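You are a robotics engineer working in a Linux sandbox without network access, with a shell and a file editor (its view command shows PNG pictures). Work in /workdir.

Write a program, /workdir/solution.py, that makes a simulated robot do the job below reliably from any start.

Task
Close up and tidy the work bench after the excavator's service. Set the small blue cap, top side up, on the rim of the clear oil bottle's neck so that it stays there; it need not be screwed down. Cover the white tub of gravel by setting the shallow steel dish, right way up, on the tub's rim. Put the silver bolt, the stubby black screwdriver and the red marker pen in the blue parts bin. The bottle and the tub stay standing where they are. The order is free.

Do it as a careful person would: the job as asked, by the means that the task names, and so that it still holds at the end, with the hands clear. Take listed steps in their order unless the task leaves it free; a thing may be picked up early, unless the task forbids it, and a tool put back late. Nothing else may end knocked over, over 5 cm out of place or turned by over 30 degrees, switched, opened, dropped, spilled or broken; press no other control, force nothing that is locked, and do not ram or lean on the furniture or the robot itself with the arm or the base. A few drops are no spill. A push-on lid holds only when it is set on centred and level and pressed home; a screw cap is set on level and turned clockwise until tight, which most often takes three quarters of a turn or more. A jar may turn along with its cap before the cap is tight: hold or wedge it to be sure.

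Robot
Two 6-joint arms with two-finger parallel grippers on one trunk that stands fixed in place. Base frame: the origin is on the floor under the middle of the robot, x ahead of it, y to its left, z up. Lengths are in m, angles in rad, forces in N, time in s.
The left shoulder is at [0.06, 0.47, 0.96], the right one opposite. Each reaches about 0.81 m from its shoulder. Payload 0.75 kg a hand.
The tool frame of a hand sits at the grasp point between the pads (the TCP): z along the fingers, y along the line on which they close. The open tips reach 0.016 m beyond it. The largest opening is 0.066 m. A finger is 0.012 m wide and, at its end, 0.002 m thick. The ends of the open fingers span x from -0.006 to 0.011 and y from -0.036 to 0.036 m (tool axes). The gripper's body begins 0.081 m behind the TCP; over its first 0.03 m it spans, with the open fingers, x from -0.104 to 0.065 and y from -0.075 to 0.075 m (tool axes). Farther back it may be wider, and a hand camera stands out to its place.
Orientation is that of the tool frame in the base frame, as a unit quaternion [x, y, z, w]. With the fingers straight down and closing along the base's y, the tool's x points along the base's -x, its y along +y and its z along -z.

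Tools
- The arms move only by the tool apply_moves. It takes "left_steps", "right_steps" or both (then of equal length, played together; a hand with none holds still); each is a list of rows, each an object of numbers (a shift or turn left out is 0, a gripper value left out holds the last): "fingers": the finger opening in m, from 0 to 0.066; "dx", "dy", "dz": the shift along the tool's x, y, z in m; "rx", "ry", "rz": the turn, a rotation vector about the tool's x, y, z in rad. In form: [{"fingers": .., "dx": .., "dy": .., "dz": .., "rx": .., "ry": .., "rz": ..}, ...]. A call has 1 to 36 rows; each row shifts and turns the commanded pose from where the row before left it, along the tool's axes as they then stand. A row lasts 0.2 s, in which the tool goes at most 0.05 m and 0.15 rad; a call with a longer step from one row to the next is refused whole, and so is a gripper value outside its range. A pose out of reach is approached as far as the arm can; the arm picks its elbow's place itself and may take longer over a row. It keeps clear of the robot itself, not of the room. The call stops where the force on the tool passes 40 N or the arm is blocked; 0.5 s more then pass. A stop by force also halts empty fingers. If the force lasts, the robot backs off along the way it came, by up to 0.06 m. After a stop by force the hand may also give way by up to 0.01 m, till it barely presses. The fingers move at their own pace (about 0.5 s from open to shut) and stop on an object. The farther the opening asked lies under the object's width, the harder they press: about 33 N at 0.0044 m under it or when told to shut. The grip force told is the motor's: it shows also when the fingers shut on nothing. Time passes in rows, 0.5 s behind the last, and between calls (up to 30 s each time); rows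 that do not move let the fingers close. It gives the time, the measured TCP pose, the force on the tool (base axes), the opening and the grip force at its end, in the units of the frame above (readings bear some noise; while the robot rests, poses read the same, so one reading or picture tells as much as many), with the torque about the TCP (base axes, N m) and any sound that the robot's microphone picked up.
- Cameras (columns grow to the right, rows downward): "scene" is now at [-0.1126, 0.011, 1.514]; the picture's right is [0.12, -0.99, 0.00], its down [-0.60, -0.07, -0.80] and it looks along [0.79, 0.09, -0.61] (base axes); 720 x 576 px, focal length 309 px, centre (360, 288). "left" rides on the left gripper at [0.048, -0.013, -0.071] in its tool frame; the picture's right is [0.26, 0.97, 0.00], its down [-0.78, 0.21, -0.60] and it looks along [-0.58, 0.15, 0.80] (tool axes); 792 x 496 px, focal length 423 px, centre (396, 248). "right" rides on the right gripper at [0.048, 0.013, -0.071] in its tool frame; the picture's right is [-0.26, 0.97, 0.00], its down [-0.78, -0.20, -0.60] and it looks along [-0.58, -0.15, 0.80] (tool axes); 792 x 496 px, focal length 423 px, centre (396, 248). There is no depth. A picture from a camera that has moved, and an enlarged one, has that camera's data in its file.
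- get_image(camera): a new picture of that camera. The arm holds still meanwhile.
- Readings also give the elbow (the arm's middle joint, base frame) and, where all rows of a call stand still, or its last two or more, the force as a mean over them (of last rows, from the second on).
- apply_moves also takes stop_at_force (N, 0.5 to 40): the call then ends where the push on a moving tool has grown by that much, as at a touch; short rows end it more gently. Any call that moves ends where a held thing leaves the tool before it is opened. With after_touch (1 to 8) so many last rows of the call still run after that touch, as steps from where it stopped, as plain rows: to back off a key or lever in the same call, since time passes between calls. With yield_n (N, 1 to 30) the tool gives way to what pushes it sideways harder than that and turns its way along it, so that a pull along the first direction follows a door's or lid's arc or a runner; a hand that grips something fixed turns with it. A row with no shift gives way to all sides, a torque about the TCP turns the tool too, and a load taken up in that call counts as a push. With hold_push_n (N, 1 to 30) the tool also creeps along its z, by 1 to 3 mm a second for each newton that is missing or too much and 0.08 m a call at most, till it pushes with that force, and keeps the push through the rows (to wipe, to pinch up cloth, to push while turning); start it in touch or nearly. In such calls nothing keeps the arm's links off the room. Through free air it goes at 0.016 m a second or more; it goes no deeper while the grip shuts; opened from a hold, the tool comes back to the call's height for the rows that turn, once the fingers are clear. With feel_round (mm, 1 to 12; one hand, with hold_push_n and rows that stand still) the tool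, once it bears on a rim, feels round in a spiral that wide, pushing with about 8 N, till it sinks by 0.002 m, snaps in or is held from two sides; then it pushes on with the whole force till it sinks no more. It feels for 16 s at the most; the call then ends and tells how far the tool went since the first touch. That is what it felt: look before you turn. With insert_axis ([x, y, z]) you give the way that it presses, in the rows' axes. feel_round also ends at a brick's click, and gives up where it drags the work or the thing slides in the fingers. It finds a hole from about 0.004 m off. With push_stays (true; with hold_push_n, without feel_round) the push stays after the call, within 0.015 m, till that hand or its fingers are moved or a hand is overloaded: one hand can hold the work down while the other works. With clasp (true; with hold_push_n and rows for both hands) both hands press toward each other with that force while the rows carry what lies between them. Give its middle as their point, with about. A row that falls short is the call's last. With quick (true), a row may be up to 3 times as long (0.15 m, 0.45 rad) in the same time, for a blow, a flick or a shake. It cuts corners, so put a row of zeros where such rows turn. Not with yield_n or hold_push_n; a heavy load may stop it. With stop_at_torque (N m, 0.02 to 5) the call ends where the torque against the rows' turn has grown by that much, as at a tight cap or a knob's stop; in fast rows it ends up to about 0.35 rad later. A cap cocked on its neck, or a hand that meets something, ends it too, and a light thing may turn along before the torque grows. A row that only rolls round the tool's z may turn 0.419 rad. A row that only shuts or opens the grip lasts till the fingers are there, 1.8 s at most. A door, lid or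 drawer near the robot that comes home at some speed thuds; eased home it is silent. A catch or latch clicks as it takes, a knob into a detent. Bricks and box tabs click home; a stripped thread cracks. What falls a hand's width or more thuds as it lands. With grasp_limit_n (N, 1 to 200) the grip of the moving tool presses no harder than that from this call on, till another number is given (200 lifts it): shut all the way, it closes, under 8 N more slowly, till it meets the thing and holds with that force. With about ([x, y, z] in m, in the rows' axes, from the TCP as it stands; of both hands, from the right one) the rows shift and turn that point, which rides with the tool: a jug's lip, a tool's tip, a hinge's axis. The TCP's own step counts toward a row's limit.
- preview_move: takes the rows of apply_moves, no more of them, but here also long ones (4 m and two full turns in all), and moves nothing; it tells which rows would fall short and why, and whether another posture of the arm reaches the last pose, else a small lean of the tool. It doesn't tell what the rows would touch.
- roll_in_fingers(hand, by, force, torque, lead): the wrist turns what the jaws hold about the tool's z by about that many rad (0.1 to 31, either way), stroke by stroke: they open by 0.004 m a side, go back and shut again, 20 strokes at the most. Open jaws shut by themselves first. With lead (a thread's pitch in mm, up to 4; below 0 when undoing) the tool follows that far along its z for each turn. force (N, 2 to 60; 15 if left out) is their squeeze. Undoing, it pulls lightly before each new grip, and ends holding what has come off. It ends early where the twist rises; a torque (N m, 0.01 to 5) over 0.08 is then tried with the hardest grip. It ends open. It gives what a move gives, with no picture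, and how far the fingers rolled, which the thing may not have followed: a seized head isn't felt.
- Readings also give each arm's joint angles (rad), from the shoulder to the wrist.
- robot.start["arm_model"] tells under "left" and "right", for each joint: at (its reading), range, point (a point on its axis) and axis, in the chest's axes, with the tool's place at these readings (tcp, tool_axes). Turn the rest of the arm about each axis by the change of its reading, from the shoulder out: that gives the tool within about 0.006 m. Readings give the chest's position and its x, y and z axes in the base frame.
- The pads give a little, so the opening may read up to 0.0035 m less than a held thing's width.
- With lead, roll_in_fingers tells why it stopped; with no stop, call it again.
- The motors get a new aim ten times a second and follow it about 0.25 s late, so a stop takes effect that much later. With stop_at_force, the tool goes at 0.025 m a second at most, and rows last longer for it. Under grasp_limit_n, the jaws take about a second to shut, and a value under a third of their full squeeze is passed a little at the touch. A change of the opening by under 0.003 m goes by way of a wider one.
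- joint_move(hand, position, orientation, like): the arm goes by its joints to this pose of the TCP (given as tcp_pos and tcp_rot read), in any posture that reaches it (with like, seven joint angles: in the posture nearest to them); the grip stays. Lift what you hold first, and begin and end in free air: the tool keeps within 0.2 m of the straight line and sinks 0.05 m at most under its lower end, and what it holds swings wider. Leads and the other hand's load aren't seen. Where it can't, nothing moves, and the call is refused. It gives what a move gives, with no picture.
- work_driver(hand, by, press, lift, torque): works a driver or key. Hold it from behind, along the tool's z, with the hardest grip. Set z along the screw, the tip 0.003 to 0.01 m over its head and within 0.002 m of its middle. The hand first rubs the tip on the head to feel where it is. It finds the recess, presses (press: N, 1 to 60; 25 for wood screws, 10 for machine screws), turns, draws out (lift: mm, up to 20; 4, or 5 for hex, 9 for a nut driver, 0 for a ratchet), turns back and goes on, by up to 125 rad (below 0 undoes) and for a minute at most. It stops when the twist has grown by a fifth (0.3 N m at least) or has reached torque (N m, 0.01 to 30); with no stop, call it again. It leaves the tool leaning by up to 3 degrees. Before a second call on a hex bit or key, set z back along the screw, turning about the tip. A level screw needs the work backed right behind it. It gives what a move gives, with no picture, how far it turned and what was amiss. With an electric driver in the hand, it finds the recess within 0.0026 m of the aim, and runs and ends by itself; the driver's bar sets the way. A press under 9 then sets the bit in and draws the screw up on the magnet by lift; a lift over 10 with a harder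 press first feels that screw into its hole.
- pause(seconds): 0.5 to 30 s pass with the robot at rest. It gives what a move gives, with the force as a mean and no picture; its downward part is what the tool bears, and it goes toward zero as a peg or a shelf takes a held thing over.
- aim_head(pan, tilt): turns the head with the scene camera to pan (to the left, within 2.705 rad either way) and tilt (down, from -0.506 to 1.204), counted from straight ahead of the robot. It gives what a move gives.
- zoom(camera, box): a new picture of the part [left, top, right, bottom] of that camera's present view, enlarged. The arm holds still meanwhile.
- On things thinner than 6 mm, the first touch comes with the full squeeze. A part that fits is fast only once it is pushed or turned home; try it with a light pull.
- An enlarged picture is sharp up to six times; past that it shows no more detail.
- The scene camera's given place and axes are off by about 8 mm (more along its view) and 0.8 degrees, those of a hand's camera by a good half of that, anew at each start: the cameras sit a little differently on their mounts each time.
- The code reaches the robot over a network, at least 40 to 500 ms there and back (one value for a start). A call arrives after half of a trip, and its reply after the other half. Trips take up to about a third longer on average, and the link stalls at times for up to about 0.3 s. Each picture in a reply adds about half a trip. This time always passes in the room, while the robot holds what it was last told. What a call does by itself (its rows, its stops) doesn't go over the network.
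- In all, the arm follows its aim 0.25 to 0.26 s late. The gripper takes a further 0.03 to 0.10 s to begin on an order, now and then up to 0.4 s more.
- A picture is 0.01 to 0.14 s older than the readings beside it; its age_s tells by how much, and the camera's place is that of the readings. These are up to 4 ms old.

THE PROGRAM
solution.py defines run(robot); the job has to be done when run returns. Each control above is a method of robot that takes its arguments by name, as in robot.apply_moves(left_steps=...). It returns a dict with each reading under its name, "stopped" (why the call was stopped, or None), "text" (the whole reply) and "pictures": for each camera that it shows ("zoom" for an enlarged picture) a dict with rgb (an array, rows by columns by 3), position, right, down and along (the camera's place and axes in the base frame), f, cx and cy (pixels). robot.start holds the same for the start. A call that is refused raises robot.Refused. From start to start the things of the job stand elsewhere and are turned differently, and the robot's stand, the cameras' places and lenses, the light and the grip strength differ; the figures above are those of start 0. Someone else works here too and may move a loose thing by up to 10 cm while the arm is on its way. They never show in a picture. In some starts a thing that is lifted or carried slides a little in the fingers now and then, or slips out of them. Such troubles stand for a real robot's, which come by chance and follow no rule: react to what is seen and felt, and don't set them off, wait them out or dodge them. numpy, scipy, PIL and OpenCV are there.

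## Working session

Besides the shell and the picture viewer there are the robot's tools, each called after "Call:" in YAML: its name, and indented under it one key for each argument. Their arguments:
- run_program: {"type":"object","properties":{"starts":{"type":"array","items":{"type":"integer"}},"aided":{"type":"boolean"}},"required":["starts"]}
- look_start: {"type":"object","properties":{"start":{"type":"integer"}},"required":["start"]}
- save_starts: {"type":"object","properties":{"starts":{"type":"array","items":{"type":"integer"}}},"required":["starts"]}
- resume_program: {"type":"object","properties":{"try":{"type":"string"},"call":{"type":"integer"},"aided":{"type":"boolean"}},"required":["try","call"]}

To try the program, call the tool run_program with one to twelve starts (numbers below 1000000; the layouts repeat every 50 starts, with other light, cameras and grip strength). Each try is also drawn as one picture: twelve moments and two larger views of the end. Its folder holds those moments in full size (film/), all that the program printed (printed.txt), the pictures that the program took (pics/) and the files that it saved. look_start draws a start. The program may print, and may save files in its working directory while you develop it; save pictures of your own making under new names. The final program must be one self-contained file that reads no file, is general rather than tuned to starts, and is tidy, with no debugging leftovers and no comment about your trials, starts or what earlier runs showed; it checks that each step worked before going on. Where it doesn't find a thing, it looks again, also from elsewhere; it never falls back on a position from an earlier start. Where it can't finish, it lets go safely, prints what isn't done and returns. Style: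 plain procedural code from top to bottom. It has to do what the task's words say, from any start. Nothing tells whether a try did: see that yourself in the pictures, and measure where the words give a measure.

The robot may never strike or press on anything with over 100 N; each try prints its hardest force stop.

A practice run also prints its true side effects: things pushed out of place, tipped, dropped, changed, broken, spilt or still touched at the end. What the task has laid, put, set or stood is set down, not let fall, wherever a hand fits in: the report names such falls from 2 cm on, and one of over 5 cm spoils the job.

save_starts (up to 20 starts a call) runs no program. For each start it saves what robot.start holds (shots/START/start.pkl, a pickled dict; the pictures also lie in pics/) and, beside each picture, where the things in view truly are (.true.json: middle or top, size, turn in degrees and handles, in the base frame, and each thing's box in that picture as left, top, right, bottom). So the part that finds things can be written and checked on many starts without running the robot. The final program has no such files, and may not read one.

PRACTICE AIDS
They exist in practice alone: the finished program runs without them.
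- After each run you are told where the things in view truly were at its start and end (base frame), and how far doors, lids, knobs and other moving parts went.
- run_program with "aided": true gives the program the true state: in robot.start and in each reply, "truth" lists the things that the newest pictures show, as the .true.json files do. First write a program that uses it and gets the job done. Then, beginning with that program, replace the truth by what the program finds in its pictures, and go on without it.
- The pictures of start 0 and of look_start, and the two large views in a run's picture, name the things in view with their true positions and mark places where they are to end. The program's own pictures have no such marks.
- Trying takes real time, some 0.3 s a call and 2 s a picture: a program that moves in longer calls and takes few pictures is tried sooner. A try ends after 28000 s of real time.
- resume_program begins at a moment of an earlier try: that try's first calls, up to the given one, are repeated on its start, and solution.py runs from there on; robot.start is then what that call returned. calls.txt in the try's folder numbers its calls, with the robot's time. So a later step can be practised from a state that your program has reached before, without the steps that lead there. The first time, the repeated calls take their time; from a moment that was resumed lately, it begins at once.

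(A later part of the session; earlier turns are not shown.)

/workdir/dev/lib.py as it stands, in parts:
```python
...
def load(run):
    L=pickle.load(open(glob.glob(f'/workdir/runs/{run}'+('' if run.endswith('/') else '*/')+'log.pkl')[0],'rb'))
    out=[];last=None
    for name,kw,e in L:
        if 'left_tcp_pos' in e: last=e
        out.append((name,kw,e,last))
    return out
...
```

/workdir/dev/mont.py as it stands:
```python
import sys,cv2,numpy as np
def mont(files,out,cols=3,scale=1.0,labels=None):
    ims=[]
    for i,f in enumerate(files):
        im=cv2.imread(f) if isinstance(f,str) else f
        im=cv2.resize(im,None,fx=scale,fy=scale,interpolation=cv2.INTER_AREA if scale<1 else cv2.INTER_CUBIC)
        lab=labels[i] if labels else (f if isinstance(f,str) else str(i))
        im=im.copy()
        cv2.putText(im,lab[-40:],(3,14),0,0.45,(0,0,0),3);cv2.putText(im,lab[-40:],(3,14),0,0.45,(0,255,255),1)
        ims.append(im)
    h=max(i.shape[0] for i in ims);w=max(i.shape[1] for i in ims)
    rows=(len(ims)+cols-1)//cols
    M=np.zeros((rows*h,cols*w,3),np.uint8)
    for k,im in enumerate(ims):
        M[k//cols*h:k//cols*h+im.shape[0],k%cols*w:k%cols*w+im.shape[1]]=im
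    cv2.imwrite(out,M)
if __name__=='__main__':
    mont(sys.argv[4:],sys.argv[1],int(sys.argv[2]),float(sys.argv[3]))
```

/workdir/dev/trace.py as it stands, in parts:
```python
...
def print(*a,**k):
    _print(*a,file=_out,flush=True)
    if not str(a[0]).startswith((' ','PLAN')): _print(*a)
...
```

```bash
cd /workdir && cat parts/p3_shape.py; cat dev/jt.py dev/notes.sh dev/dbg.py dev/trace.py dev/replan.py; ls runs | tail -20
```

```text
# ---------------------------------------------------------------- the things and their shapes
# A thing's pose has its origin under its middle, z up and x along its length.

GOALS = {"marker": "bin", "screwdriver": "bin", "bolt": "bin", "dish": "tub", "cap": "bottle"}
RODS = ("marker", "screwdriver", "bolt")
AXIS_HEIGHT = {"marker": 0.009, "screwdriver": 0.0165, "bolt": 0.0065}
# Turned shapes as rings: place along the axis and radius.
RINGS = {
    "cap": [(0, 0.017), (0.016, 0.017)],
    "bottle": [(0, 0.034), (0.125, 0.034), (0.165, 0.018), (0.188, 0.015)],
    "neck": [(-0.017, 0.017), (0, 0.015)],
    "dish": [(0, 0.06), (0.02, 0.067), (0.042, 0.075)],
    "tub": [(0, 0.05), (0.085, 0.058)],
    "marker": [(x, 0.009) for x in np.linspace(-0.0675, 0.0675, 8)],
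    "screwdriver": [(-0.0475, 0.012), (-0.035, 0.0165), (-0.015, 0.0165), (0.005, 0.013), (0.025, 0.003), (0.0475, 0.003)],
    "bolt": [(-0.029, 0.009), (-0.022, 0.009), (-0.005, 0.005), (0.012, 0.005), (0.029, 0.005)]}
BIN_HALF, BIN_INSIDE, BIN_HEIGHT, BIN_LIP = np.array([0.1175, 0.075]), np.array([0.106, 0.069]), 0.125, 0.068
# How high a thing's foot rests in each goal, and by how much the dish and the cap sink past their rims.
SEAT_Z = {"bench": BENCH_Z, "bin": BENCH_Z + 0.004, "tub": BENCH_Z + 0.075, "bottle": BENCH_Z + 0.179}
SINK = 0.009
# What the arms keep clear of, as prisms: x, y, half length, half width, rounding and height.
PRISMS = {
    "cap": [(0, 0, 0, 0, 0.017, 0.016)],
    "bottle": [(0, 0, 0, 0, 0.04, 0.15), (0, 0, 0, 0, 0.026, 0.19)],
    "dish": [(0, 0, 0, 0, 0.075, 0.042)],
    "tub": [(0, 0, 0, 0, 0.06, 0.086)],
    "marker": [(0, 0, 0.059, 0, 0.009, 0.018)],
    "screwdriver": [(-0.021, 0, 0.01, 0, 0.0165, 0.033), (0.025, 0, 0.02, 0, 0.003, 0.02)],
    "bolt": [(0, 0, 0.021, 0, 0.008, 0.016)],
    "bin": [(0, 0.073, 0.1175, 0.002, 0, BIN_HEIGHT), (0, -0.073, 0.1175, 0.002, 0, BIN_HEIGHT),
            (-0.112, 0, 0.0055, 0.075, 0, BIN_HEIGHT), (0.113, 0, 0.0045, 0.075, 0, BIN_LIP)]}


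def standing(x, y, yaw=0.0, z=BENCH_Z):
    x, y, yaw, z = np.broadcast_arrays(x, y, yaw, z)
    return frame(np.stack([x, y, z], -1), turn(2, yaw))


def ring(name, count, place, radius, squareness=0.0, lift=0.0):
    """Points on a circle round a thing's axis."""
    angles = np.linspace(0, 2 * np.pi, count, endpoint=False)
    points = heading(angles) * radius * (1 + squareness * np.sin(2 * angles[:, None]) ** 2) + [0, 0, place]
    return points[:, [2, 0, 1]] + [0, 0, AXIS_HEIGHT[name] + lift] if name in RODS else points


def surface_points(name):
    if name == "bin":
        return np.stack(grid(BIN_HALF[0] * np.array([-1, 1]), BIN_HALF[1] * np.array([-1, 1]), [0, BIN_HEIGHT]), -1)
    return np.concatenate([ring(name, 8 if name in RODS else 24, *size) for size in RINGS[name]])


def beside(prism, pose, points):
    """Level distance of points from the side of a thing's prism."""
    local = (points - pose[:2, 3]) @ turn(2, np.arctan2(pose[1, 0], pose[0, 0]))[:2, :2]
    return length(excess(np.abs(local - prism[:2]) - prism[2:4])) - prism[4]


def random_tries(low, high, count):
    return np.random.default_rng(0).uniform(low, high, (count, len(low)))


def batched(cost, tries):
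    """The costs of many tries, a few at a time to spare memory; infinite for those that are impossible."""
    costs = [cost(batch) for batch in np.array_split(tries, len(tries) // 400 + 1) if len(batch)]
    return np.nan_to_num(np.concatenate([[], *costs]), nan=np.inf, posinf=np.inf)


def search(cost, tries, low, high, chains=64, rounds=5, stride=0.12):
    """The cheapest numbers in a box: the best of some tries, bettered by ever finer random steps."""
    random, span, brood = np.random.default_rng(0), np.subtract(high, low), 6
    if len(tries) == 0:
        return np.array(low, float), np.inf
    costs = batched(cost, tries)
    while chains > 1:
        best = np.argsort(costs)[:chains]
        tries, costs = tries[best], costs[best]
        for _ in range(rounds):
            shape = (len(tries), brood, len(span))
            steps = random.normal(size=shape) * (random.random(shape) < 0.6) * random.uniform(0.1, 1, shape[:2] + (1,))
            fresh = np.clip(tries[:, None] + steps * stride * span, low, high)
            fresh_costs = batched(cost, fresh.reshape(-1, len(span))).reshape(shape[:2])
            pick = np.arange(len(tries)), fresh_costs.argmin(1)
            better = fresh_costs[pick] < costs
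            tries[better], costs[better] = fresh[pick][better], fresh_costs[pick][better]
        chains, brood, stride = chains // 2, 2 * brood, 0.65 * stride
    return tries[costs.argmin()], costs.min()


exec(open('/workdir/dev/lib.py').read())
def commands(L,h):
    """k -> (commanded joints, read joints)"""
    S=SimpleNamespace(reply=L[0][2]); T=tool_at(h,read_joints(S,h)); out={}
    if length(T[:3,3]-[0.3,SHOULDER[h][1],1.158])<0.02: pass
    for k,(name,kw,e,last) in enumerate(L):
        if name=='apply_moves' and h+'_steps' in kw:
            for r in kw[h+'_steps']: T=T@frame([r.get(x,0) for x in('dx','dy','dz')],rotation([r.get(x,0) for x in('rx','ry','rz')]))
            S.reply=e; q=read_joints(S,h)
            if e['stopped'] and 'commanded pose is now' in e['stopped']: T=tool_at(h,q)
            out[k]=(solve_joints(h,T),q,len(kw[h+'_steps']))
    return out
if __name__=='__main__':
    L=load(sys.argv[1]); h=sys.argv[2]; a,b=int(sys.argv[3]),int(sys.argv[4]); prev=None
    for k,(c,q,n) in commands(L,h).items():
        if a<=k<=b: print(k,n,'dcmd',((c-prev[0])*1000).round(0).astype(int),'dq',((q-prev[1])*1000).round(0).astype(int),'lag',((q-c)*1000).round(0).astype(int),'q',q[1:5].round(2),'z %.1f'%(tool_at(h,q)[2,3]*1000),'F',L[k][2][h+'_ft_force'])
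        prev=(c,q)
#!/bin/bash
# noteworthy lines of runs
for d in runs/$1*; do echo "== $d"; grep -E "!!|Trying|Starting|Left for|Stopped|Not done|miss [0-9]|GONE|NOT FOUND|Traceback|Error|^PLAN.* (bench|[1-9][0-9]+\.[0-9] \[)|load .* False| gap 0.000" $(ls $d/trace.txt $d/printed.txt 2>/dev/null | tail -1) | grep -v "^ *[0-9]* find [a-z]* 0 " | sed -E 's/ T\[.*//; s/\(the readings.*//' | cut -c1-${2:-130}; done
import pickle, time
class Logged:
    def __init__(s,robot):
        s._r=robot; s.start=robot.start; s.Refused=robot.Refused; s.log=[('start',{},s.pack(robot.start))]; s.truth={}; s.n=0; s.pic=2
        for t in robot.start.get('truth') or []: s.truth[t['name']]=t
    def __getattr__(s,name):
        def f(**kw):
            r=getattr(s._r,name)(**kw); s.n+=1
            for t in r.get('truth') or []: s.truth[t['name']]=dict(t,call=s.n)
            s.log.append((name,kw,s.pack(r)))
            if r.get('stopped') or 'out of reach' in r['text']: print('   !! call',s.n,r.get('stopped'),[l for l in r['text'].split('\n') if 'reach' in l])
            return r
        return f
    def pack(s,r):
        e={k:v for k,v in r.items() if k!='pictures'}
        e['pictures']={c:dict(p,rgb=cv2.imencode('.jpg',p['rgb'],[cv2.IMWRITE_JPEG_QUALITY,97,cv2.IMWRITE_JPEG_SAMPLING_FACTOR,cv2.IMWRITE_JPEG_SAMPLING_FACTOR_444])[1]) for c,p in r.get('pictures',{}).items()}
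        return e
    def save(s): pickle.dump(s.log,open('log.pkl','wb'))
np.set_printoptions(suppress=True,linewidth=200,precision=4)
TN={'lid':'cap','bottle of hydraulic oil':'bottle','steel parts dish':'dish','tub of model gravel':'tub','marker pen':'marker','parts bin':'bin','stubby screwdriver':'screwdriver','bolt':'bolt'}
import sys as _sys
_G=SimpleNamespace(robot=None,S=None)
def _t(name):
    t=_G.robot.truth.get([k for k,v in TN.items() if v==name][0]) if name in TN.values() else None
    return t
def _tr(name):
    t=_t(name)
    return '' if not t else 'T[%s %.3f %.3f %.3f yaw %d tilt %d @%d]'%(name,*t['centre'],t['yaw'],t['tilt'],t.get('call',0))
def _err(name,pose):
    t=_t(name)
    if not t: return 'at %s'%pose[:3,3].round(3)
    c=carry(pose,np.array([[0,0,AXIS_HEIGHT.get(name) or size_of(name)[2]/2]]))[0]
    a=(np.degrees(np.arctan2(pose[1,0],pose[0,0]))-t['yaw']+(90 if name=='bin' else 0)+180)%360-180 if name in RODS+('bin',) else 0
    return 'err %s yaw %.0f tilt %.0f/%d'%(((c-t['centre'])*1000).round(1),a,np.degrees(np.arccos(np.clip(pose[2,2],-1,1))),t['tilt'])
_out=open('trace.txt','w'); _print=print
def print(*a,**k):
    _print(*a,file=_out,flush=True)
    if not str(a[0]).startswith((' ','PLAN')): _print(*a)
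def _p(*a): print('  %4d'%_G.robot.n,*a)
def _wrap(fn,after=None,before=None):
    f=globals()[fn]
    def g(*a,**k):
        if before: before(*a,**k)
        r=f(*a,**k)
        if after: after(r,*a,**k)
        return r
    globals()[fn]=g
def _caller():
    f=_sys._getframe(2); names=[]
    while f and len(names)<3:
        if f.f_code.co_name not in('g','<lambda>','look','_caller','<listcomp>'): names.append(f.f_code.co_name)
        f=f.f_back
    return '<'.join(names[:2])
def _tag(r,S,hand):
    _G.robot.log[-1][1]['tag']=_caller(); _G.robot.log[-1][1]['state']=pickle.dumps(dict(things=S.things,calibration=S.calibration,load=S.load))
def _tag2(r,S,name):
    _G.robot.log[-1][1]['tag']='glance '+name; _G.robot.log[-1][1]['seen']=cv2.imencode('.png',r.seen.astype('u1'))[1]
_wrap('glance',_tag2)
def _held(r,S,plan):
    _p('held',plan.name,_err(plan.name,true_tool(S,plan.hand)@np.linalg.inv(plan.hold)),'gap',finger_gap(S,plan.hand))
_wrap('check_load',lambda r,S,plan:plan.name in RODS and _held(r,S,plan))
def _keep(S,*a,**k):
    _G.S=S; _G.robot.states[_G.robot.n]=pickle.dumps({k:v for k,v in vars(S).items() if k not in('robot','map','scene','ties','fingertips','reply')})
_wrap('hand_shot',_tag)
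_wrap('expect',lambda r,S,view,name,*a:(view.hand or view.seen.shape[1]<1000 or not r.there or r.score<SEEN_FROM[name]) and _p('expect',name,view.hand,'sc %.2f sh %.2f'%(r.score,r.share),'there' if r.there else 'GONE' if r.gone else 'hidden',_err(name,r.pose)))
_f0=find
def find(S,views,name,places,good,*a):
    fits=[]
    def g2(fit): fits.append(fit); return good(fit)
    r=_f0(S,views,name,places,g2,*a); fits.sort(key=lambda f:-f.merit)
    _p('find',name,len(views),views[0].hand if views else '',_err(name,S.things[name]) if r else 'NOT FOUND '+_tr(name),' | '.join('%.2f/%.2f/%.1f%s'%(f.score,f.share,f.on_bench,'*'*int(good(f))) for f in fits[:3]))
    return r
_wrap('find_on_rim',lambda r,S,view,name:_p('on rim',name,_err(name,S.things[name]) if name in S.things else 'NOT FOUND',is_done(S,name),_tr(name),_tr(GOALS[name])))
_fp=fit_pose
def fit_pose(view,name,pose,freedom):
    r=_fp(view,name,pose,freedom); _G.fit=r
    if name=='neck': _p('neck sc %.2f sh %.2f'%(r.score,r.share),((r.pose-pose)[:3,3]*1000).round(1))
    return r
_wrap('see_load',lambda r,S,view,plan:_p('load',plan.name,r[1],'sc %.2f sh %.2f'%(_G.fit.score,_G.fit.share),_err(plan.name,r[0]),'gap',finger_gap(S,plan.hand),(np.linalg.inv(plan.hold)[:3,3]*1000).round(1)))
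_wrap('lower',lambda r,S,hand,h,*a:_p('lower left %.1f'%(r*1000),_tr(_G.name),_tr(GOALS[_G.name]) if S.load.size else ''))
def _aim(r,S,hand,target,point,*a):
    e=(carry(tool_at(hand,at_height(hand,true_joints(S,hand),target[2,3])),point[None])-carry(target,point[None]))[0,:2]
    _p('aim',(e*1000).round(1),'above %.1f'%(1000*(true_tool(S,hand)-target)[2,3]))
_wrap('take_aim',_aim)
def _plan(r,S,name):
    _G.name=name; print('PLAN',_G.robot.n,name,r.hand,r.goal,'%.1f'%r.cost,r.numbers.round(2),_tr(name))
_wrap('choose_transfer',_plan)
_wrap('plan_placing',lambda r,S,plan:plan.goal in('bin','bench') and _p('placing',plan.numbers[5:11].round(3),'fall %.0f'%(1000*fall_height(plan.name,plan.goal,plan.target))))
_wrap('let_go',lambda r,S,plan:_p('let go',_tr(plan.name),_tr(GOALS[plan.name])))
_wrap('check_grip',None,lambda S,plan:GRIPS[plan.name].width[0]<finger_gap(S,plan.hand)<GRIPS[plan.name].width[1] or _p('gap',finger_gap(S,plan.hand),_tr(plan.name)))
_wrap('move_to',lambda r,S,hand,q,*a:miss(S,hand,q)>0.012 and _p('miss %.0f'%(1000*miss(S,hand,q))))
_wrap('survey',lambda r,S,*a:(_keep(S),_p('survey',[n for n in GOALS if is_done(S,n)],'missing',[n for n in TN.values() if n not in S.things],'cpu %.0f'%time.process_time(),'MB',__import__('resource').getrusage(0).ru_maxrss//1024,'t',S.reply['time'])))
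_run=run
def run(robot):
    _G.robot=Logged(robot); _G.robot.states={}
    try: _run(_G.robot)
    finally:
        _G.robot.save(); pickle.dump(_G.robot.states,open('states.pkl','wb'))
        if _G.S: pickle.dump(_G.S.calibration,open('cal.pkl','wb'))
exec(open('/workdir/dev/far2.py').read().split('sys.argv=')[0])
run,k,name=sys.argv[1],int(sys.argv[2]),sys.argv[3]
L=load(run); st=pickle.load(open(f'/workdir/runs/{run}states.pkl','rb')); print(list(st))
S=SimpleNamespace(**pickle.loads(st[k])); k0=[i for i,e in enumerate(L) if e[0]=='zoom' and i<=k][-8]; S.scene=scene_at(S,L,k0); draw_map(S)
T={}
for e in L[:k+1]: T.update(truth_things(e[2].get('truth') or []))
for n in S.things: print(n,perr(n,S.things[n],T[n]).round(1) if n in T else '',end=' ')
print(); S.sources[name]=S.things[name]; p=choose_transfer(S,name)
014_start14
014_start15
014_start16
014_start17
014_start18
014_start19
014_start2
014_start20
014_start21
014_start22
015_start13
015_start19
015_start20
015_start23
015_start24
015_start25
015_start26
015_start27
015_start28
015_start29
```

```bash
cd /workdir && python3 dev/jt.py 015_start27/ right 125 160; dev/notes.sh 015_start27 | head -30
```

```text
130 3 dcmd [0 0 0 0 0 0] dq [ 6  3 -9  2  0  7] lag [-10  -6  15   3  -8 -12] q [-0.3   1.45  0.    2.  ] z 1187.6 F [3.9, -0.5, 5.7]
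131 16 dcmd [  734   882  -494   445 -1380 -1011] dq [  748   890  -499   424 -1368  -992] lag [  3   2   9 -18   4   7] q [0.59 0.95 0.43 0.63] z 1083.5 F [-17.4, -15.5, -5.0]
132 7 dcmd [ -5 161  14  21  -2 -12] dq [ -6 155  13  26  -8 -18] lag [  2  -3   8 -13  -2   1] q [0.74 0.96 0.45 0.63] z 973.5 F [-7.8, -5.5, 2.4]
134 4 dcmd [  35  155 -267  -62   40   82] dq [  31  162 -271  -60   44   82] lag [ -1   5   4 -12   3   1] q [0.91 0.69 0.39 0.67] z 971.0 F [-22.8, -22.0, -2.8]
135 2 dcmd [  0   0   0 -27  25   0] dq [  0   4  -7 -23  29  -1] lag [-2  8 -3 -7  8  0] q [0.91 0.69 0.37 0.7 ] z 966.4 F [-19.6, -17.4, -1.9]
136 3 dcmd [ 0 35 -1  0  0  0] dq [ 1 38 -5 -7  1  1] lag [ -1  11  -7 -14   8   1] q [0.95 0.68 0.36 0.7 ] z 940.9 F [-21.7, -21.3, -1.5]
137 4 dcmd [ -1 -64   6   8  -1  -1] dq [ -1 -16  -3   8  -1  -1] lag [ -1  58 -15 -14   8   1] q [0.93 0.68 0.37 0.7 ] z 954.5 F [27.8, 25.7, -0.8]
138 2 dcmd [0 5 0 0 0 0] dq [ 0 -1  1  2  2 -1] lag [ -1  53 -15 -12  10   1] q [0.93 0.68 0.37 0.7 ] z 954.5 F [2.0, 3.2, -5.7]
139 2 dcmd [0 5 0 0 0 0] dq [ 1 -2  6 -4  0  2] lag [  0  45  -9 -16  11   3] q [0.93 0.68 0.37 0.7 ] z 953.1 F [-3.2, -3.7, -6.4]
140 2 dcmd [0 4 0 0 0 0] dq [ 0 -1  2  0 -3  1] lag [  0  40  -7 -16   7   4] q [0.93 0.69 0.37 0.7 ] z 953.5 F [17.1, 16.9, 1.5]
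141 2 dcmd [0 4 0 0 0 0] dq [ 0 -2  0  2  4 -2] lag [  0  34  -7 -14  12   2] q [0.92 0.69 0.37 0.7 ] z 954.1 F [-11.2, -11.6, -6.8]
142 2 dcmd [0 5 0 0 0 0] dq [ 0  2 -2  3 -3  0] lag [  0  32  -9 -11   8   2] q [0.93 0.68 0.37 0.7 ] z 953.6 F [11.1, 10.6, 1.9]
143 2 dcmd [0 5 0 0 0 0] dq [-1 -2  6 -2 -5  3] lag [ -1  25  -3 -13   3   5] q [0.92 0.69 0.37 0.69] z 953.0 F [14.6, 13.7, 2.4]
144 2 dcmd [0 4 0 0 0 0] dq [ 1  1 -1 -3 -2  2] lag [  0  22  -4 -16   1   7] q [0.93 0.69 0.37 0.69] z 953.1 F [14.4, 12.6, 3.4]
145 2 dcmd [0 4 0 0 0 0] dq [ 1  0  2 -6  4  1] lag [  0  18  -2 -22   5   8] q [0.93 0.69 0.36 0.7 ] z 951.2 F [-18.1, -17.5, -3.5]
146 2 dcmd [0 3 0 0 0 0] dq [ 0  1 -3  4  2  0] lag [  0  16  -5 -18   8   8] q [0.93 0.69 0.37 0.7 ] z 951.4 F [5.8, 5.1, 2.5]
147 2 dcmd [0 3 0 0 0 0] dq [0 0 0 0 0 0] lag [  0  13  -4 -18   7   8] q [0.93 0.69 0.37 0.7 ] z 951.3 F [-5.6, -4.3, 1.4]
148 2 dcmd [0 3 0 0 0 0] dq [ 0 -2  5  4 -5 -2] lag [  0   9   0 -14   2   6] q [0.93 0.69 0.37 0.69] z 951.2 F [-3.9, -4.7, 2.0]
149 2 dcmd [0 3 0 0 0 0] dq [ 0  0  0  1 -1 -2] lag [  0   6   0 -13   2   4] q [0.93 0.69 0.37 0.69] z 951.1 F [-17.3, -14.6, -1.5]
150 2 dcmd [0 3 0 0 0 0] dq [ 0  2 -2  3  2 -3] lag [  0   6  -1 -10   4   1] q [0.93 0.69 0.37 0.7 ] z 950.0 F [-16.3, -13.2, 1.2]
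151 2 dcmd [0 3 0 0 0 0] dq [  1   9 -11  -6  10   5] lag [  1  12 -13 -16  14   6] q [0.94 0.68 0.37 0.71] z 946.5 F [-24.4, -22.2, -1.6]
152 2 dcmd [  0   0   0 -19  -3   0] dq [ -1   1   4 -14  -9  -1] lag [  0  14  -9 -11   9   4] q [0.94 0.68 0.35 0.7 ] z 944.4 F [1.1, 1.8, 2.5]
154 2 dcmd [0 4 0 0 0 0] dq [ 0  1  0 -2 -1 -1] lag [  0  11 -10 -12   8   3] q [0.94 0.68 0.35 0.7 ] z 944.2 F [-2.9, -1.8, 4.2]
155 2 dcmd [0 4 0 0 0 0] dq [ 0  4  0 -2  4 -2] lag [  0  11 -10 -14  11   1] q [0.94 0.68 0.35 0.7 ] z 941.1 F [-24.7, -22.7, -2.0]
156 2 dcmd [0 3 0 0 0 0] dq [ 0  1 -2  0  1  0] lag [  0   9 -12 -14  12   1] q [0.94 0.68 0.35 0.7 ] z 941.0 F [-9.6, -8.0, 2.0]
157 2 dcmd [0 3 0 0 0 0] dq [ 0  2 -2  0 -2 -1] lag [  0   8 -14 -14  11   1] q [0.95 0.68 0.35 0.7 ] z 940.8 F [4.8, 4.5, 6.1]
158 2 dcmd [0 3 0 0 0 0] dq [ 0  2 -1  0 -1  0] lag [  0   7 -15 -14  10   1] q [0.95 0.68 0.35 0.7 ] z 940.1 F [4.6, 3.6, 6.1]
159 2 dcmd [0 3 0 0 0 0] dq [ 0  5  7 -5 -3 13] lag [  0   9  -8 -19   7  13] q [0.95 0.69 0.35 0.69] z 933.7 F [-19.0, -19.5, -1.7]
160 3 dcmd [0 0 0 0 0 0] dq [ -1   1  -6  -1  -4 -10] lag [ -2  10 -14 -20   3   3] q [0.95 0.68 0.34 0.69] z 936.3 F [3.4, 2.8, 5.3]
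== runs/015_start27
PLAN 85 screwdriver left bin 14.2 [-0.23  0.97  0.38  0.99 -0.02  0.05 -0.   -1.51 -0.12  0.17  0.02  0.  ]
Left for later: the screwdriver is hard to get at.
   !! call 161 stopped in row 6 (right hand): the force on the tool passed its limit at 40 N 
   !! call 162 stopped in row 5 (right hand): the force on the tool passed its limit at 40 N 
   !! call 163 stopped in row 4 (right hand): the force on the tool passed its limit at 40 N 
Starting over: something holds the right arm up.
   !! call 165 stopped in row 2 (right hand): the force on the tool passed its limit at 40 N 
   !! call 166 stopped in row 3 (right hand): the force on the tool passed its limit at 40 N 
   !! call 167 stopped in row 3 (right hand): the force on the tool passed its limit at 40 N 
   !! call 168 stopped in row 3 (right hand): the force on the tool passed its limit at 40 N 
Left for later: something holds the right arm up.
PLAN 245 screwdriver left bin 12.8 [ 0.31 -0.85 -0.28  0.89 -0.02  0.03  0.01 -0.88  0.07  0.2   0.02  0.  ]
   294 miss 14
   !! call 313 stopped in row 5 (right hand): the force on the tool passed its limit at 40 N 
   !! call 314 stopped in row 5 (right hand): the force on the tool passed its limit at 40 N 
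   !! call 315 stopped in row 5 (right hand): the force on the tool passed its limit at 40 N 
Starting over: something holds the right arm up.
   !! call 317 stopped in row 2 (right hand): the force on the tool passed its limit at 40 N 
   !! call 318 stopped in row 3 (right hand): the force on the tool passed its limit at 40 N 
   !! call 319 stopped in row 3 (right hand): the force on the tool passed its limit at 40 N 
   !! call 320 stopped in row 3 (right hand): the force on the tool passed its limit at 40 N 
Left for later: something holds the right arm up.
   !! call 349 stopped in row 5 (right hand): the force on the tool passed its limit at 40 N 
   !! call 351 stopped in row 3 (right hand): the force on the tool passed its limit at 40 N 
   !! call 352 stopped in row 4 (right hand): the force on the tool passed its limit at 40 N 
Starting over: something holds the right arm up.
   !! call 353 stopped in row 3 (right hand): the force on the tool passed its limit at 40 N 
   !! call 354 stopped in row 3 (right hand): the force on the tool passed its limit at 40 N 
   !! call 355 stopped in row 3 (right hand): the force on the tool passed its limit at 40 N 
```

```bash
cd /workdir && cat parts/p2_cam.py; cat dev/lib.py; cat dev/far2.py dev/plan_all.py
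```

```text
# ---------------------------------------------------------------- cameras and their calibration

MOUNT = {"left": frame([0.048, -0.0127, -0.071], rotation([-0.5436, -0.4189, 1.2644])),
         "right": frame([0.048, 0.0127, -0.071], rotation([-0.4482, -0.5828, 1.7590]))}
# The calibration holds shift and turn of the scene camera, then for each arm the offsets
# of its joints, shift and turn of its camera, and shift and turn of its foot.
ARM_PART = {"left": slice(6, 24), "right": slice(24, 42)}
CALIBRATION_SPREAD = np.array([0.008] * 3 + [0.014] * 3 + 2 * (
    [0.01, 0.01, 0.015, 0.04, 0.04, 0.05] + [0.004] * 3 + [0.007] * 3 + [0.004, 0.003, 0.002, 0.006, 0.006, 0.001]))
FINGER_CORNER = np.array([0.0083, 0.001, 0.016])
FINGER = np.array([[-0.0025, 0, 0.016], [0.0085, 0, 0.016], [-0.0025, 0.0012, 0.016], [0.0085, 0.0012, 0.016],
                   [-0.021, 0.005, -0.06], [0.025, 0.006, -0.06], [-0.021, 0.032, -0.06], [0.025, 0.032, -0.06]])
KNUCKLE = np.array([[x, y, z] for y in (0.006, 0.028)
                    for x, z in ((0, -0.037), (0.02, -0.037), (0.026, -0.044), (0.029, -0.052), (0.029, -0.06))])
CELL = 0.001
MAP_CORNER, MAP_SHAPE = np.array([0.95, 0.85]), (780, 1700)


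def camera_of(picture):
    axes = np.stack([picture["right"], picture["down"], picture["along"]], 1)
    return SimpleNamespace(pose=frame(picture["position"], Rotation.from_matrix(axes).as_matrix()),
                           f=picture["f"], centre=np.array([picture["cx"], picture["cy"]]) - 0.5)


def project(camera, points):
    local = (points - camera.pose[:3, 3]) @ camera.pose[:3, :3]
    return camera.centre + camera.f * local[..., :2] / np.maximum(local[..., 2:], 0.005)


def on_level(camera, pixels, height=BENCH_Z):
    """Where the rays of these pixels meet a level plane."""
    rays = (np.asarray(pixels) - camera.centre) / camera.f @ camera.pose[:3, :2].T + camera.pose[:3, 2]
    return camera.pose[:3, 3] + rays * (height - camera.pose[2, 3]) / np.minimum(rays[..., 2:], -1e-3)


def mount_of(hand, calibration):
    numbers = calibration[ARM_PART[hand]]
    return frame(MOUNT[hand][:3, 3] + numbers[6:9], rotation(numbers[9:12]) @ MOUNT[hand][:3, :3])


def true_camera(S, shot, calibration=None):
    """The camera of a shot, corrected by the calibration."""
    calibration = S.calibration if calibration is None else calibration
    pose = shot.given.pose
    if shot.hand is None:
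        pose = frame(pose[:3, 3] + calibration[:3], rotation(calibration[3:6]) @ pose[:3, :3])
    else:
        pose = tool_for_reading(shot.hand, shot.q, calibration) @ shot.rest @ mount_of(shot.hand, calibration)
    return SimpleNamespace(pose=pose, f=shot.given.f, centre=shot.given.centre)


def scene_shot(S, lefts=(0, 180, 360, 540), tops=(144, 288)):
    """Enlarged scene pictures, by default of the whole bench, joined into one."""
    rows = [[S.robot.zoom(camera="scene", box=[left, top, left + 180, top + 144])["pictures"]["zoom"]
             for left in lefts] for top in tops]
    rgb = np.vstack([np.hstack([picture["rgb"] for picture in row]) for row in rows])
    return SimpleNamespace(hand=None, given=camera_of(rows[0][0]), rgb=rgb, seen=np.ones(rgb.shape[:2], bool))


def hand_shot(S, hand):
    picture = S.robot.get_image(camera=hand)["pictures"][hand]
    given, q = camera_of(picture), read_joints(S, hand)
    rest = np.linalg.inv(tool_at(hand, q)) @ given.pose @ np.linalg.inv(MOUNT[hand])
    return SimpleNamespace(hand=hand, given=given, rgb=picture["rgb"], seen=~finger_mask(S, hand), q=q, rest=rest,
                           gap=finger_gap(S, hand))


def tool_camera(S, hand, calibration=None):
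    """A hand's camera in the axes of its own tool."""
    camera = camera_of(S.robot.start["pictures"][hand])
    camera.pose = mount_of(hand, S.calibration if calibration is None else calibration)
    return camera


def finger_points(points, side, gap):
    return (points + np.multiply.outer(gap, [0, 0.5, 0])) * [1, side, 1]


def outline_mask(camera, points, shape, margin=0):
    """The pixels that a convex body covers."""
    hull = cv2.convexHull(np.clip(project(camera, points), -2e4, 2e4).astype(np.float32))
    mask = cv2.fillConvexPoly(np.zeros(shape, np.uint8), np.round(hull).astype(np.int32), 1)
    if margin:
        cv2.polylines(mask, [np.round(hull).astype(np.int32)], True, 1, 2 * margin)
    return mask > 0


def finger_mask(S, hand):
    camera, shape = tool_camera(S, hand), S.robot.start["pictures"][hand]["rgb"].shape[:2]
    return np.any([outline_mask(camera, finger_points(part, side, finger_gap(S, hand)), shape, 4)
                   for side in (-1, 1) for part in (FINGER, KNUCKLE)], 0)


def fingertip_pixels(S, shots):
    """The outer corners of the open fingertips: what stays dark in all the shots."""
    camera, gap = tool_camera(S, shots[0].hand), shots[0].gap
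    light = blur(np.max([shot.rgb.max(2) for shot in shots], 0), 0.7)
    found = []
    for side in (-1, 1):
        tip, beyond = project(camera, finger_points(FINGER_CORNER + [[0, 0, 0], [0.002, -0.0005, 0.002]], side, gap))
        rows, columns = np.mgrid[:light.shape[0], :light.shape[1]]
        near = np.hypot(columns - tip[0], rows - tip[1]) < 90
        dark = morph(light < np.percentile(light[near], [5, 80]).mean(), cv2.MORPH_OPEN, 3)
        labels = cv2.connectedComponents(dark.astype(np.uint8))[1]
        finger = near & dark & (labels == np.bincount(labels[near & dark]).argmax())
        pixels = np.c_[columns[finger], rows[finger]]
        ahead = pixels @ unit(beyond - tip)
        found.append(pixels[ahead > ahead.max() - 1].mean(0))
    return SimpleNamespace(shot=shots[0], pixels=np.array(found))


def cell_points(view, cells):
    """Bench points of a top view's cells (column, row)."""
    cells = np.asarray(cells, float)
    return np.concatenate([view.corner - cells[..., ::-1] * CELL, np.full(cells.shape[:-1] + (1,), BENCH_Z)], -1)


def top_view(S, shot):
    """A shot redrawn on the bench's plane, with far things at the top."""
    camera = true_camera(S, shot)
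    rows, columns = np.nonzero(shot.seen[::8, ::8])
    points = on_level(camera, 8 * np.c_[columns, rows])[:, :2]
    reach = 2.2 * (camera.pose[2, 3] - BENCH_Z)
    points = np.clip(points, camera.pose[:2, 3] - reach, camera.pose[:2, 3] + reach)
    cells = np.clip((MAP_CORNER - points) / CELL, 0, MAP_SHAPE).astype(int)
    first = np.minimum(cells.min(0), np.array(MAP_SHAPE) - 16)
    size = np.maximum(cells.max(0) - first, 16)
    view = SimpleNamespace(shot=shot, camera=camera, first=first, corner=MAP_CORNER - first * CELL)
    points = cell_points(view, np.stack(np.meshgrid(np.arange(size[1]), np.arange(size[0])), -1))
    pixels = project(camera, points).astype(np.float32)
    view.rgb = cv2.remap(shot.rgb, pixels, None, cv2.INTER_LINEAR).astype(np.float32)
    view.seen = cv2.remap(shot.seen.astype(np.uint8) * 255, pixels, None, cv2.INTER_LINEAR) == 255
    view.seen &= length(points[..., :2] - camera.pose[:2, 3]) < reach
    return view


def blur(image, sigma):
    return cv2.GaussianBlur(image.astype(np.float32), (0, 0), sigma)


def masked_blur(image, mask, sigma):
    return blur(image * mask, sigma) / np.maximum(blur(mask, sigma), 1e-3)


def morph(mask, operation, size):
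    kernel = cv2.getStructuringElement(cv2.MORPH_ELLIPSE, (size, size))
    return cv2.morphologyEx(mask.astype(np.uint8), operation, kernel) > 0


def tones(rgb):
    """Brightness, blue against red and green against both, on a log scale."""
    red, green, blue = np.moveaxis(np.log(rgb + 4.0), -1, 0)
    return np.stack([(red + green + blue) / 3, blue - red, green - (red + blue) / 2], -1)


def bench_grain(view):
    """The mottling of the bare bench top in a view, and where the bench is bare."""
    tone = tones(blur(view.rgb, 1.0))
    light = blur(tone[..., 0], 1.5)
    smooth = view.seen & (np.hypot(*np.gradient(light)) < 0.02)
    greyish = smooth & (light > np.log(55)) & (np.abs(tone[..., 1] - 0.17) < 0.28)
    if greyish.sum() < 2000:
        return np.zeros_like(light), np.zeros_like(smooth)
    bare = smooth & (np.abs(tone - np.median(tone[greyish], 0)) < [0.4, 0.08, 0.04]).all(-1)
    bare = morph(morph(bare, cv2.MORPH_ERODE, 7), cv2.MORPH_OPEN, 15)
    grain = masked_blur(tone[..., 0], bare, 1.2) - masked_blur(tone[..., 0], bare, 5)
    grain = (grain - masked_blur(grain, bare, 5)) * bare
    return grain / np.sqrt(masked_blur(grain ** 2, bare, 12) + 0.002 ** 2), bare


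def on_map(view, values):
    (top, left), (rows, columns) = view.first, values.shape
    whole = np.zeros(MAP_SHAPE, values.dtype)
    whole[top:top + rows, left:left + columns] = values
    return whole


def draw_map(S):
    """From the scene picture: the bench's mottling, which hand pictures are matched to, its extent and what is bare."""
    view = top_view(S, S.scene)
    grain, bare = (on_map(view, values) for values in bench_grain(view))
    labels = cv2.connectedComponents(bare.astype(np.uint8))[1]
    top = bare & (np.bincount(labels.ravel())[labels] > 4000)
    bench = cv2.fillConvexPoly(np.zeros(MAP_SHAPE, np.uint8), cv2.convexHull(cv2.findNonZero(top.astype(np.uint8))), 1)
    S.map = SimpleNamespace(grain=grain, bare=bare, bench=morph(bench, cv2.MORPH_DILATE, 15), corner=MAP_CORNER, camera=view.camera)


def map_value(values, points):
    rows, columns = np.moveaxis(np.clip((MAP_CORNER - points[..., :2]) / CELL, 0, np.subtract(MAP_SHAPE, 1)).astype(int), -1, 0)
    return values[rows, columns]


def match_grain(S, view, reach):
    """Patches of bench that a hand's view shares with the map: cells in the map, here and there."""
    half, found = 22, []
    grain, bare = bench_grain(view)
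    padded = np.pad(S.map.grain, reach)
    step = int(np.clip(np.sqrt(bare.sum() / 120), 10, 40))
    for row, column in zip(*grid(*(np.arange(half, size - half, step) for size in bare.shape))):
        window = np.s_[row - half:row + half + 1, column - half:column + half + 1]
        patch, weight = grain[window], bare[window].astype(np.float32)
        if weight.mean() < 0.65:
            continue
        top, left = view.first + (row - half, column - half)
        area = padded[top:top + 2 * (half + reach) + 1, left:left + 2 * (half + reach) + 1]
        energy = np.maximum(cv2.matchTemplate(area ** 2, weight, cv2.TM_CCORR), 0.4 * weight.sum())
        fit = cv2.matchTemplate(area, patch, cv2.TM_CCORR) / np.sqrt(energy * (patch ** 2).sum() + 1e-6)
        _, best, _, (i, j) = cv2.minMaxLoc(fit)
        if best > 0.4 and 0 < min(i, j) and max(i, j) < 2 * reach:
            here = np.array([left, top]) + half
            slip = np.array([i + peak_offset(*fit[j, i - 1:i + 2]), j + peak_offset(*fit[j - 1:j + 2, i])]) - reach
            found.append((here, here + slip))
    return np.array(found).reshape(-1, 2, 2)


def peak_offset(before, peak, after):
    return (before - after) / np.minimum(2 * (before + after - 2 * peak), -1e-9)


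def tie_to_map(S, shot, reach):
    """Pixels of a hand's shot and of the scene picture that show the same spots of the bench."""
    view = top_view(S, shot)
    pairs = match_grain(S, view, reach)
    if len(pairs) < 8:
        return None
    here, there = pairs[:, 0].astype(np.float32), pairs[:, 1].astype(np.float32)
    _, agree = cv2.estimateAffine2D(here, there, ransacReprojThreshold=1.0 + reach / 20, maxIters=3000)
    keep = np.flatnonzero(agree) if agree is not None else []
    if len(keep) < max(8, 0.25 * len(pairs)):
        return None
    keep = keep[np.linspace(0, len(keep) - 1, min(len(keep), 40)).astype(int)]
    return SimpleNamespace(shot=shot, pixels=project(view.camera, cell_points(S.map, here[keep])),
                           scene_pixels=project(S.map.camera, cell_points(S.map, there[keep])))


def calibration_misfit(calibration, S):
    scene = true_camera(S, S.scene, calibration)
    misfit = [calibration / CALIBRATION_SPREAD]
    for tie in S.ties:
        seen = on_level(true_camera(S, tie.shot, calibration), tie.pixels)
        misfit.append((seen - on_level(scene, tie.scene_pixels))[:, :2].ravel() / 0.002)
    for tips in S.fingertips:
        corners = np.array([finger_points(FINGER_CORNER, side, tips.shot.gap) for side in (-1, 1)])
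        misfit.append((project(tool_camera(S, tips.shot.hand, calibration), corners) - tips.pixels).ravel())
    return np.concatenate(misfit)


def refit_calibration(S):
    S.calibration = least_squares(calibration_misfit, S.calibration, args=(S,), loss="soft_l1",
                                  x_scale=CALIBRATION_SPREAD, max_nfev=6).x


import sys,pickle,glob,json,os,re
sys.path.insert(0,'/workdir/dev')
from mont import mont
src=''.join(open(f).read() for f in sorted(glob.glob('/workdir/parts/p*.py')))
exec(compile(src,'parts','exec'),globals())
np.set_printoptions(suppress=True,linewidth=200,precision=4)
def load(run):
    L=pickle.load(open(glob.glob(f'/workdir/runs/{run}'+('' if run.endswith('/') else '*/')+'log.pkl')[0],'rb'))
    out=[];last=None
    for name,kw,e in L:
        if 'left_tcp_pos' in e: last=e
        out.append((name,kw,e,last))
    return out
def rgb(p): return p['rgb'] if p['rgb'].ndim==3 else cv2.imdecode(p['rgb'],1)
class Replay:
    def __init__(s,entries): s.e=list(entries)
    start=None
    def _next(s,**kw):
        e=s.e.pop(0)[2]
        return dict(e,pictures={c:dict(p,rgb=rgb(p)) for c,p in e['pictures'].items()})
    zoom=get_image=_next
def start_of(L):
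    e=L[0][2]
    if e['pictures'].get('left') is None: e['pictures']=load('007')[0][2]['pictures']
    for p in e['pictures'].values(): p['rgb']=rgb(p)
    return e
def shot_at(S,L,k):
    S.robot=Replay([L[k]]); S.robot.start=start_of(L); S.reply=L[k][3]
    return hand_shot(S,L[k][1]['camera'])
def scene_at(S,L,k):
    S.robot=Replay(L[k:k+8]); return scene_shot(S)
def bgr(a): return np.ascontiguousarray(np.clip(a,0,255).astype('u1')[...,::-1])
TN={'lid':'cap','bottle of hydraulic oil':'bottle','steel parts dish':'dish','tub of model gravel':'tub','marker pen':'marker','parts bin':'bin','stubby screwdriver':'screwdriver','bolt':'bolt'}
def truth_things(ts):
    return {TN[t['name']]:standing(*t['centre'][:2],np.radians(t['yaw']-(90 if t['name']=='parts bin' else 0)),t['foot_top_z'][0]) for t in ts if t['name'] in TN}
def layout(n):
    ts=[]
    for f in glob.glob(f'/workdir/shots/{n}/pics/*.true.json'): ts+=json.load(open(f))['things']
    return truth_things(ts)
def plot_layout(things,extra=None,sc=600):
    im=np.full((int(.65*sc),int(1.3*sc),3),255,'u1')
    px=lambda p:np.int32(np.c_[(0.68-p[:,1])*sc,(0.88-p[:,0])*sc])
    for h in HANDS:
        for r in (0.5,0.587,0.7): cv2.polylines(im,[px(heading(np.linspace(-1.6,1.6,60))*r+SHOULDER[h])],False,(220,220,220))
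    for n,T in things.items():
        X,Y=np.meshgrid(np.arange(im.shape[1]),np.arange(im.shape[0]))
        P=np.stack([0.88-Y/sc,0.68-X/sc,0*X+T[2,3]+0.001],-1)
        im[np.min([beside(pr,T,P[...,:2]) for pr in PRISMS[n]],0)<=0.0005]=dict(bin=(200,0,0),marker=(0,0,255),screwdriver=(0,0,0),bolt=(0,150,0),cap=(255,100,0),dish=(150,150,150),tub=(200,220,200),bottle=(0,160,255))[n]
        if n=='bin': cv2.polylines(im,[px(carry(T,np.array([[.113,-.07,0],[.113,.07,0]])))],False,(255,200,100),5)
    return im
def dataset(run):
    """S with scene, and list of (k, tag, shot, truth things)"""
    d=glob.glob(f'/workdir/runs/{run}'+('' if run.endswith('/') else '*/')+'log.pkl')[0][:-8]; L=load(run)
    S=SimpleNamespace(calibration=pickle.load(open(d+('/cal2.pkl' if run=='007' else '/cal.pkl'),'rb')),ties=[],fingertips=[],things={})
    k0=[i for i,e in enumerate(L) if e[0]=='zoom'][0]
    S.scene=scene_at(S,L,k0); out=[]; T={}
    for k,e in enumerate(L):
        T.update(truth_things(e[2].get('truth') or []))
        if k==k0+7: out.append((k,'scene',S.scene,dict(T)))
        if e[0]=='get_image': out.append((k,e[1].get('tag') or 'cal',shot_at(S,L,k),dict(T)))
    return S,out
RUNS=['009_start%d/'%n for n in range(4,16)]
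def crop(S,shot,pts,size=200,pad=1.3):
    px=project(true_camera(S,shot),pts); c=(px.min(0)+px.max(0))/2; r=max(np.ptp(px,axis=0).max()*pad/2,20); s=size/2/r
    M=np.array([[s,0,size/2-c[0]*s],[0,s,size/2-c[1]*s]])
    return cv2.warpAffine(bgr(shot.rgb),M,(size,size),flags=cv2.INTER_CUBIC),M
def overlay(S,shot,name,pose,size=300,pad=1.4,pts=None,view=None):
    pts=carry(pose,surface_points(name) if pts is None else pts)
    im,M=crop(S,shot,pts,size,pad); cam=true_camera(S,shot); view=view or sight(S,shot)
    points,normals,offsets,prof=edge_profiles(view,name,pose,2*STEP[name])
    px=project(cam,carry(pose,points))@M[:,:2].T+M[:,2]
    for p,v in zip(px,prof[len(offsets)//2]):
        cv2.circle(im,tuple(np.int32(np.clip(p,-1e4,1e4)*8)),9,(255,0,255) if np.isnan(v) else (0,int(255*min(1,2*v)),int(255*min(1,2-2*v))),-1,cv2.LINE_AA,3)
    return im
def yaw_of(T): return np.arctan2(T[1,0],T[0,0])
def perr(name,P,T):
    a=(yaw_of(P)-yaw_of(T)+np.pi)%(2*np.pi)-np.pi if name in RODS+('bin',) else 0
    return np.r_[1000*(P-T)[:2,3],np.degrees(a)]
exec(open('/workdir/dev/plan_all.py').read().split("names=sys")[0])
_pt=plan_transfer
def plan_transfer(S,hand,name,goal,pick=True,then=None,like=None):
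    t=time.time(); p=_pt(S,hand,name,goal,pick,then,like); print('   ',name,hand,goal,pick,bool(like),'%.1f'%p.cost,p.numbers.round(3),'%.1fs'%(time.time()-t)); return p
sys.argv=sys.argv[:2]+[sys.argv[2]]
exec('names=sys'+open('/workdir/dev/plan_all.py').read().split("names=sys")[1])
exec(open('/workdir/dev/lib.py').read())
import time
def clearance(S,plan,T,gap):
    """smallest distance of gripper points from the bin's walls"""
    pts=np.r_[GRIPPER,CAMERA_BODY+MOUNT[plan.hand][:3,3],np.concatenate([finger_points(FINGER_EDGES,s,gap) for s in(-1,1)]),carry(np.linalg.inv(plan.hold),surface_points(plan.name))]
    p=carry(T,pts); B=S.things['bin']
    return min(np.hypot(excess(beside(pr,B,p[:,:2])),excess(p[:,2]-B[2,3]-pr[5])).min() for pr in PRISMS['bin'])
names=sys.argv[2].split(',') if len(sys.argv)>2 else list(GOALS)
for n in eval(sys.argv[1]):
    things=layout(n)
    if len(things)<8: print(n,'missing',set(TN.values())-set(things)); 
    S=SimpleNamespace(things=things,detours=dict.fromkeys(GOALS,0),sources=dict(things))
    cam=camera_of(pickle.load(open(f'/workdir/shots/{n}/start.pkl','rb'))['pictures']['scene'])
    X=cell_points(SimpleNamespace(corner=MAP_CORNER),np.stack(np.meshgrid(np.arange(MAP_SHAPE[1]),np.arange(MAP_SHAPE[0])),-1))
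    bench=(X[...,0]>min(T[0,3] for T in things.values())-0.03)&(np.abs(X[...,1])<0.6)
    S.map=SimpleNamespace(camera=cam,bare=bench,bench=bench)
    B=things['bin']; out='%2d bin %.2f %.2f %4d r %.2f|'%(n,B[0,3],B[1,3],np.degrees(yaw_of(B)),length(B[:2,3]-SHOULDER['left'][:2]))
    for name in names:
        if name not in things or GOALS[name] not in things: continue
        p=choose_transfer(S,name); first=p
        if p.goal=='bench' and p.cost<1e3:
            S.things[name]=p.target; S.detours[name]+=1; p=choose_transfer(S,name)
        q0=joints_for(first.hand,S.sources[name]@first.grip); q1=joints_for(p.hand,p.target@p.hold)
        out+=' %s%s %s%4.1f e%.2f/%.2f'%(name[:2],'*' if first is not p else ' ',p.hand[0],min(p.cost,99),q0[2],q1[2])
        if name in RODS: out+=' f%2.0f c%2.0f|'%(1000*fall_height(name,'bin',p.target),1000*clearance(S,p,p.target@p.hold,GRIPS[name].opening))
        S.things[name]=standing(*p.target[:2,3],yaw_of(p.target),SEAT_Z[p.goal])
    print(out,flush=True)
```

```bash
cd /workdir && python3 dev/jt.py 015_start27/ right 159 175; sed -n 1,12p runs/015_start27/calls.txt; python3 - <<'E'
exec(open('/workdir/dev/lib.py').read())
L=load('015_start27/')
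print(L[161][2]['text'])
print(L[161][1])
E
```

```text
159 2 dcmd [0 3 0 0 0 0] dq [ 0  5  7 -5 -3 13] lag [  0   9  -8 -19   7  13] q [0.95 0.69 0.35 0.69] z 933.7 F [-19.0, -19.5, -1.7]
160 3 dcmd [0 0 0 0 0 0] dq [ -1   1  -6  -1  -4 -10] lag [ -2  10 -14 -20   3   3] q [0.95 0.68 0.34 0.69] z 936.3 F [3.4, 2.8, 5.3]
161 6 dcmd [ -2   7 -13 -18  10  12] dq [ 0 -3  1  2  8  9] lag [0 0 0 0 0 0] q [0.95 0.68 0.35 0.7 ] z 937.1 F [19.7, 19.0, 5.4]
162 5 dcmd [ 0 -2 -4 -3  4  9] dq [ 0 -2 -4 -3  4  9] lag [0 0 0 0 0 0] q [0.95 0.68 0.34 0.7 ] z 939.2 F [-5.8, -4.3, -2.5]
163 5 dcmd [ 1 -8 20 -3 -9 -5] dq [ 1 -8 20 -3 -9 -5] lag [0 0 0 0 0 0] q [0.94 0.7  0.34 0.69] z 937.4 F [-14.0, -11.9, -3.8]
164 5 dcmd [ -1 -74 -26   7  -7 -15] dq [  0  -3 -29  -4   0   8] lag [  1  71  -2 -10   7  23] q [0.94 0.67 0.34 0.69] z 952.4 F [14.5, 13.6, -13.0]
165 2 dcmd [-2 68 16 17 -2 18] dq [-3 -3 18 27 -9 -5] lag [0 0 0 0 0 0] q [0.93 0.69 0.36 0.68] z 949.1 F [-20.9, -19.4, -6.6]
166 3 dcmd [  1   1  30  16 -24 -14] dq [  1   1  30  16 -24 -14] lag [0 0 0 0 0 0] q [0.94 0.72 0.38 0.66] z 939.0 F [-5.6, -3.5, -2.4]
167 3 dcmd [-2  1 -1 12  2 -5] dq [-2  1 -1 12  2 -5] lag [0 0 0 0 0 0] q [0.94 0.71 0.39 0.66] z 939.2 F [16.6, 15.4, 4.5]
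168 3 dcmd [ 0 -4  9  4 -5 -5] dq [ 0 -4  9  4 -5 -5] lag [0 0 0 0 0 0] q [0.93 0.72 0.4  0.66] z 939.1 F [15.0, 13.9, 4.3]
169 3 dcmd [0 0 0 0 0 0] dq [-1  0 -3  5  6 -3] lag [-1  0 -3  5  6 -3] q [0.93 0.72 0.4  0.66] z 939.9 F [-10.0, -7.9, -2.4]
170 5 dcmd [  0 -88   2   0  -1   0] dq [  0 -51  -8  -5   4   6] lag [ -1  37 -13   1  11   3] q [0.88 0.71 0.4  0.67] z 979.4 F [22.5, 21.0, -0.2]
171 5 dcmd [   0 -100    2    0   -1    0] dq [   1 -102   10   -5  -10    0] lag [-1 34 -5 -4  1  4] q [0.78 0.72 0.39 0.66] z 1049.9 F [6.5, 6.9, -5.6]
172 17 dcmd [ -742 -1065   742  -417  1317   998] dq [ -776 -1093   744  -385  1310   967] lag [-34   6  -2  29  -5 -27] q [-0.31  1.47  0.01  1.97] z 1185.6 F [11.6, 0.8, 9.9]
173 2 dcmd [  7  -4 -18  -7   5   0] dq [ 6 -1 -6 -9  6  0] lag [-35   9  10  28  -4 -27] q [-0.31  1.46 -0.    1.97] z 1187.3 F [2.4, -1.8, -8.0]
1 1.4 s apply_moves
2 2.6 s apply_moves
3 3.7 s aim_head
4 3.8 s zoom
5 3.9 s zoom
6 4.0 s zoom
7 4.0 s zoom
8 4.2 s zoom
9 4.3 s zoom
10 4.3 s zoom
11 4.5 s zoom
12 7.0 s apply_moves
time: 265.0
left_tcp_pos: [0.2999, 0.4675, 1.1873]
left_tcp_rot: [0.004, 1.0, -0.012, -0.002]
left_ft_force: [-2.0, -0.7, -3.8]
left_ft_torque: [0.03, -0.23, 0.06]
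left_finger_gap: 0.0661
left_gripper_force: 0.1
left_joint angles: [-0.01, -0.304, 0.0, 1.452, 0.028, 1.998, -0.009]
left_elbow: [0.0282, 0.4706, 1.263]
right_tcp_pos: [0.548, 0.0666, 0.9371]
right_tcp_rot: [-0.626, 0.658, 0.125, 0.399]
right_ft_force: [19.7, 19.0, 5.4]
right_ft_torque: [-0.63, 0.29, -0.02]
right_finger_gap: 0.0031
right_gripper_force: 33.3
right_joint angles: [0.773, 0.953, 0.0, 0.677, 0.344, 0.698, -0.918]
right_elbow: [0.262, -0.276, 1.0868]
right joints allow a turn about the tool's z of: [3.84, -2.094]
chest position: [0.0, 0.0, 0.96]
chest axes: [[1.0, 0.0, 0.0002], [0.0, 1.0, 0.0001], [-0.0002, -0.0001, 1.0]]
head pan, tilt: [0.002, 0.77]
stops so far: 1, the hardest at 40 N
stopped in row 6 (right hand): the force on the tool passed its limit at 40 N (the readings are from after the stop); the commanded pose is now the measured one
{'right_steps': [{'dx': -0.010483119280892739, 'dy': -0.005503026982731973, 'dz': -0.009541929849919695, 'rx': 0.012597208140927992, 'ry': -0.016066647742074183, 'rz': -0.004574534613865834}, {'dx': -0.01048264478936567, 'dy': -0.005503086333454088, 'dz': -0.009542222069974682, 'rx': 0.012597644165694942, 'ry': -0.016066371756340143, 'rz': -0.004574305192485576}, {'dx': -0.010482172470102302, 'dy': -0.005503142652760751, 'dz': -0.009542513617842252, 'rx': 0.012598076535808323, 'ry': -0.016066097721219006, 'rz': -0.00457407891011143}, {'dx': -0.010475573956435835, 'dy': -0.005506963307822743, 'dz': -0.009545843844389779, 'rx': 0.012602052229000174, 'ry': -0.016042212027172563, 'rz': -0.004575890613193673}, {'dx': -0.010462046915152512, 'dy': -0.005514886960813814, 'dz': -0.009552632903745806, 'rx': 0.012610231762608297, 'ry': -0.01599235771781801, 'rz': -0.004580023641980343}, {'dx': 0.0}]}
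```

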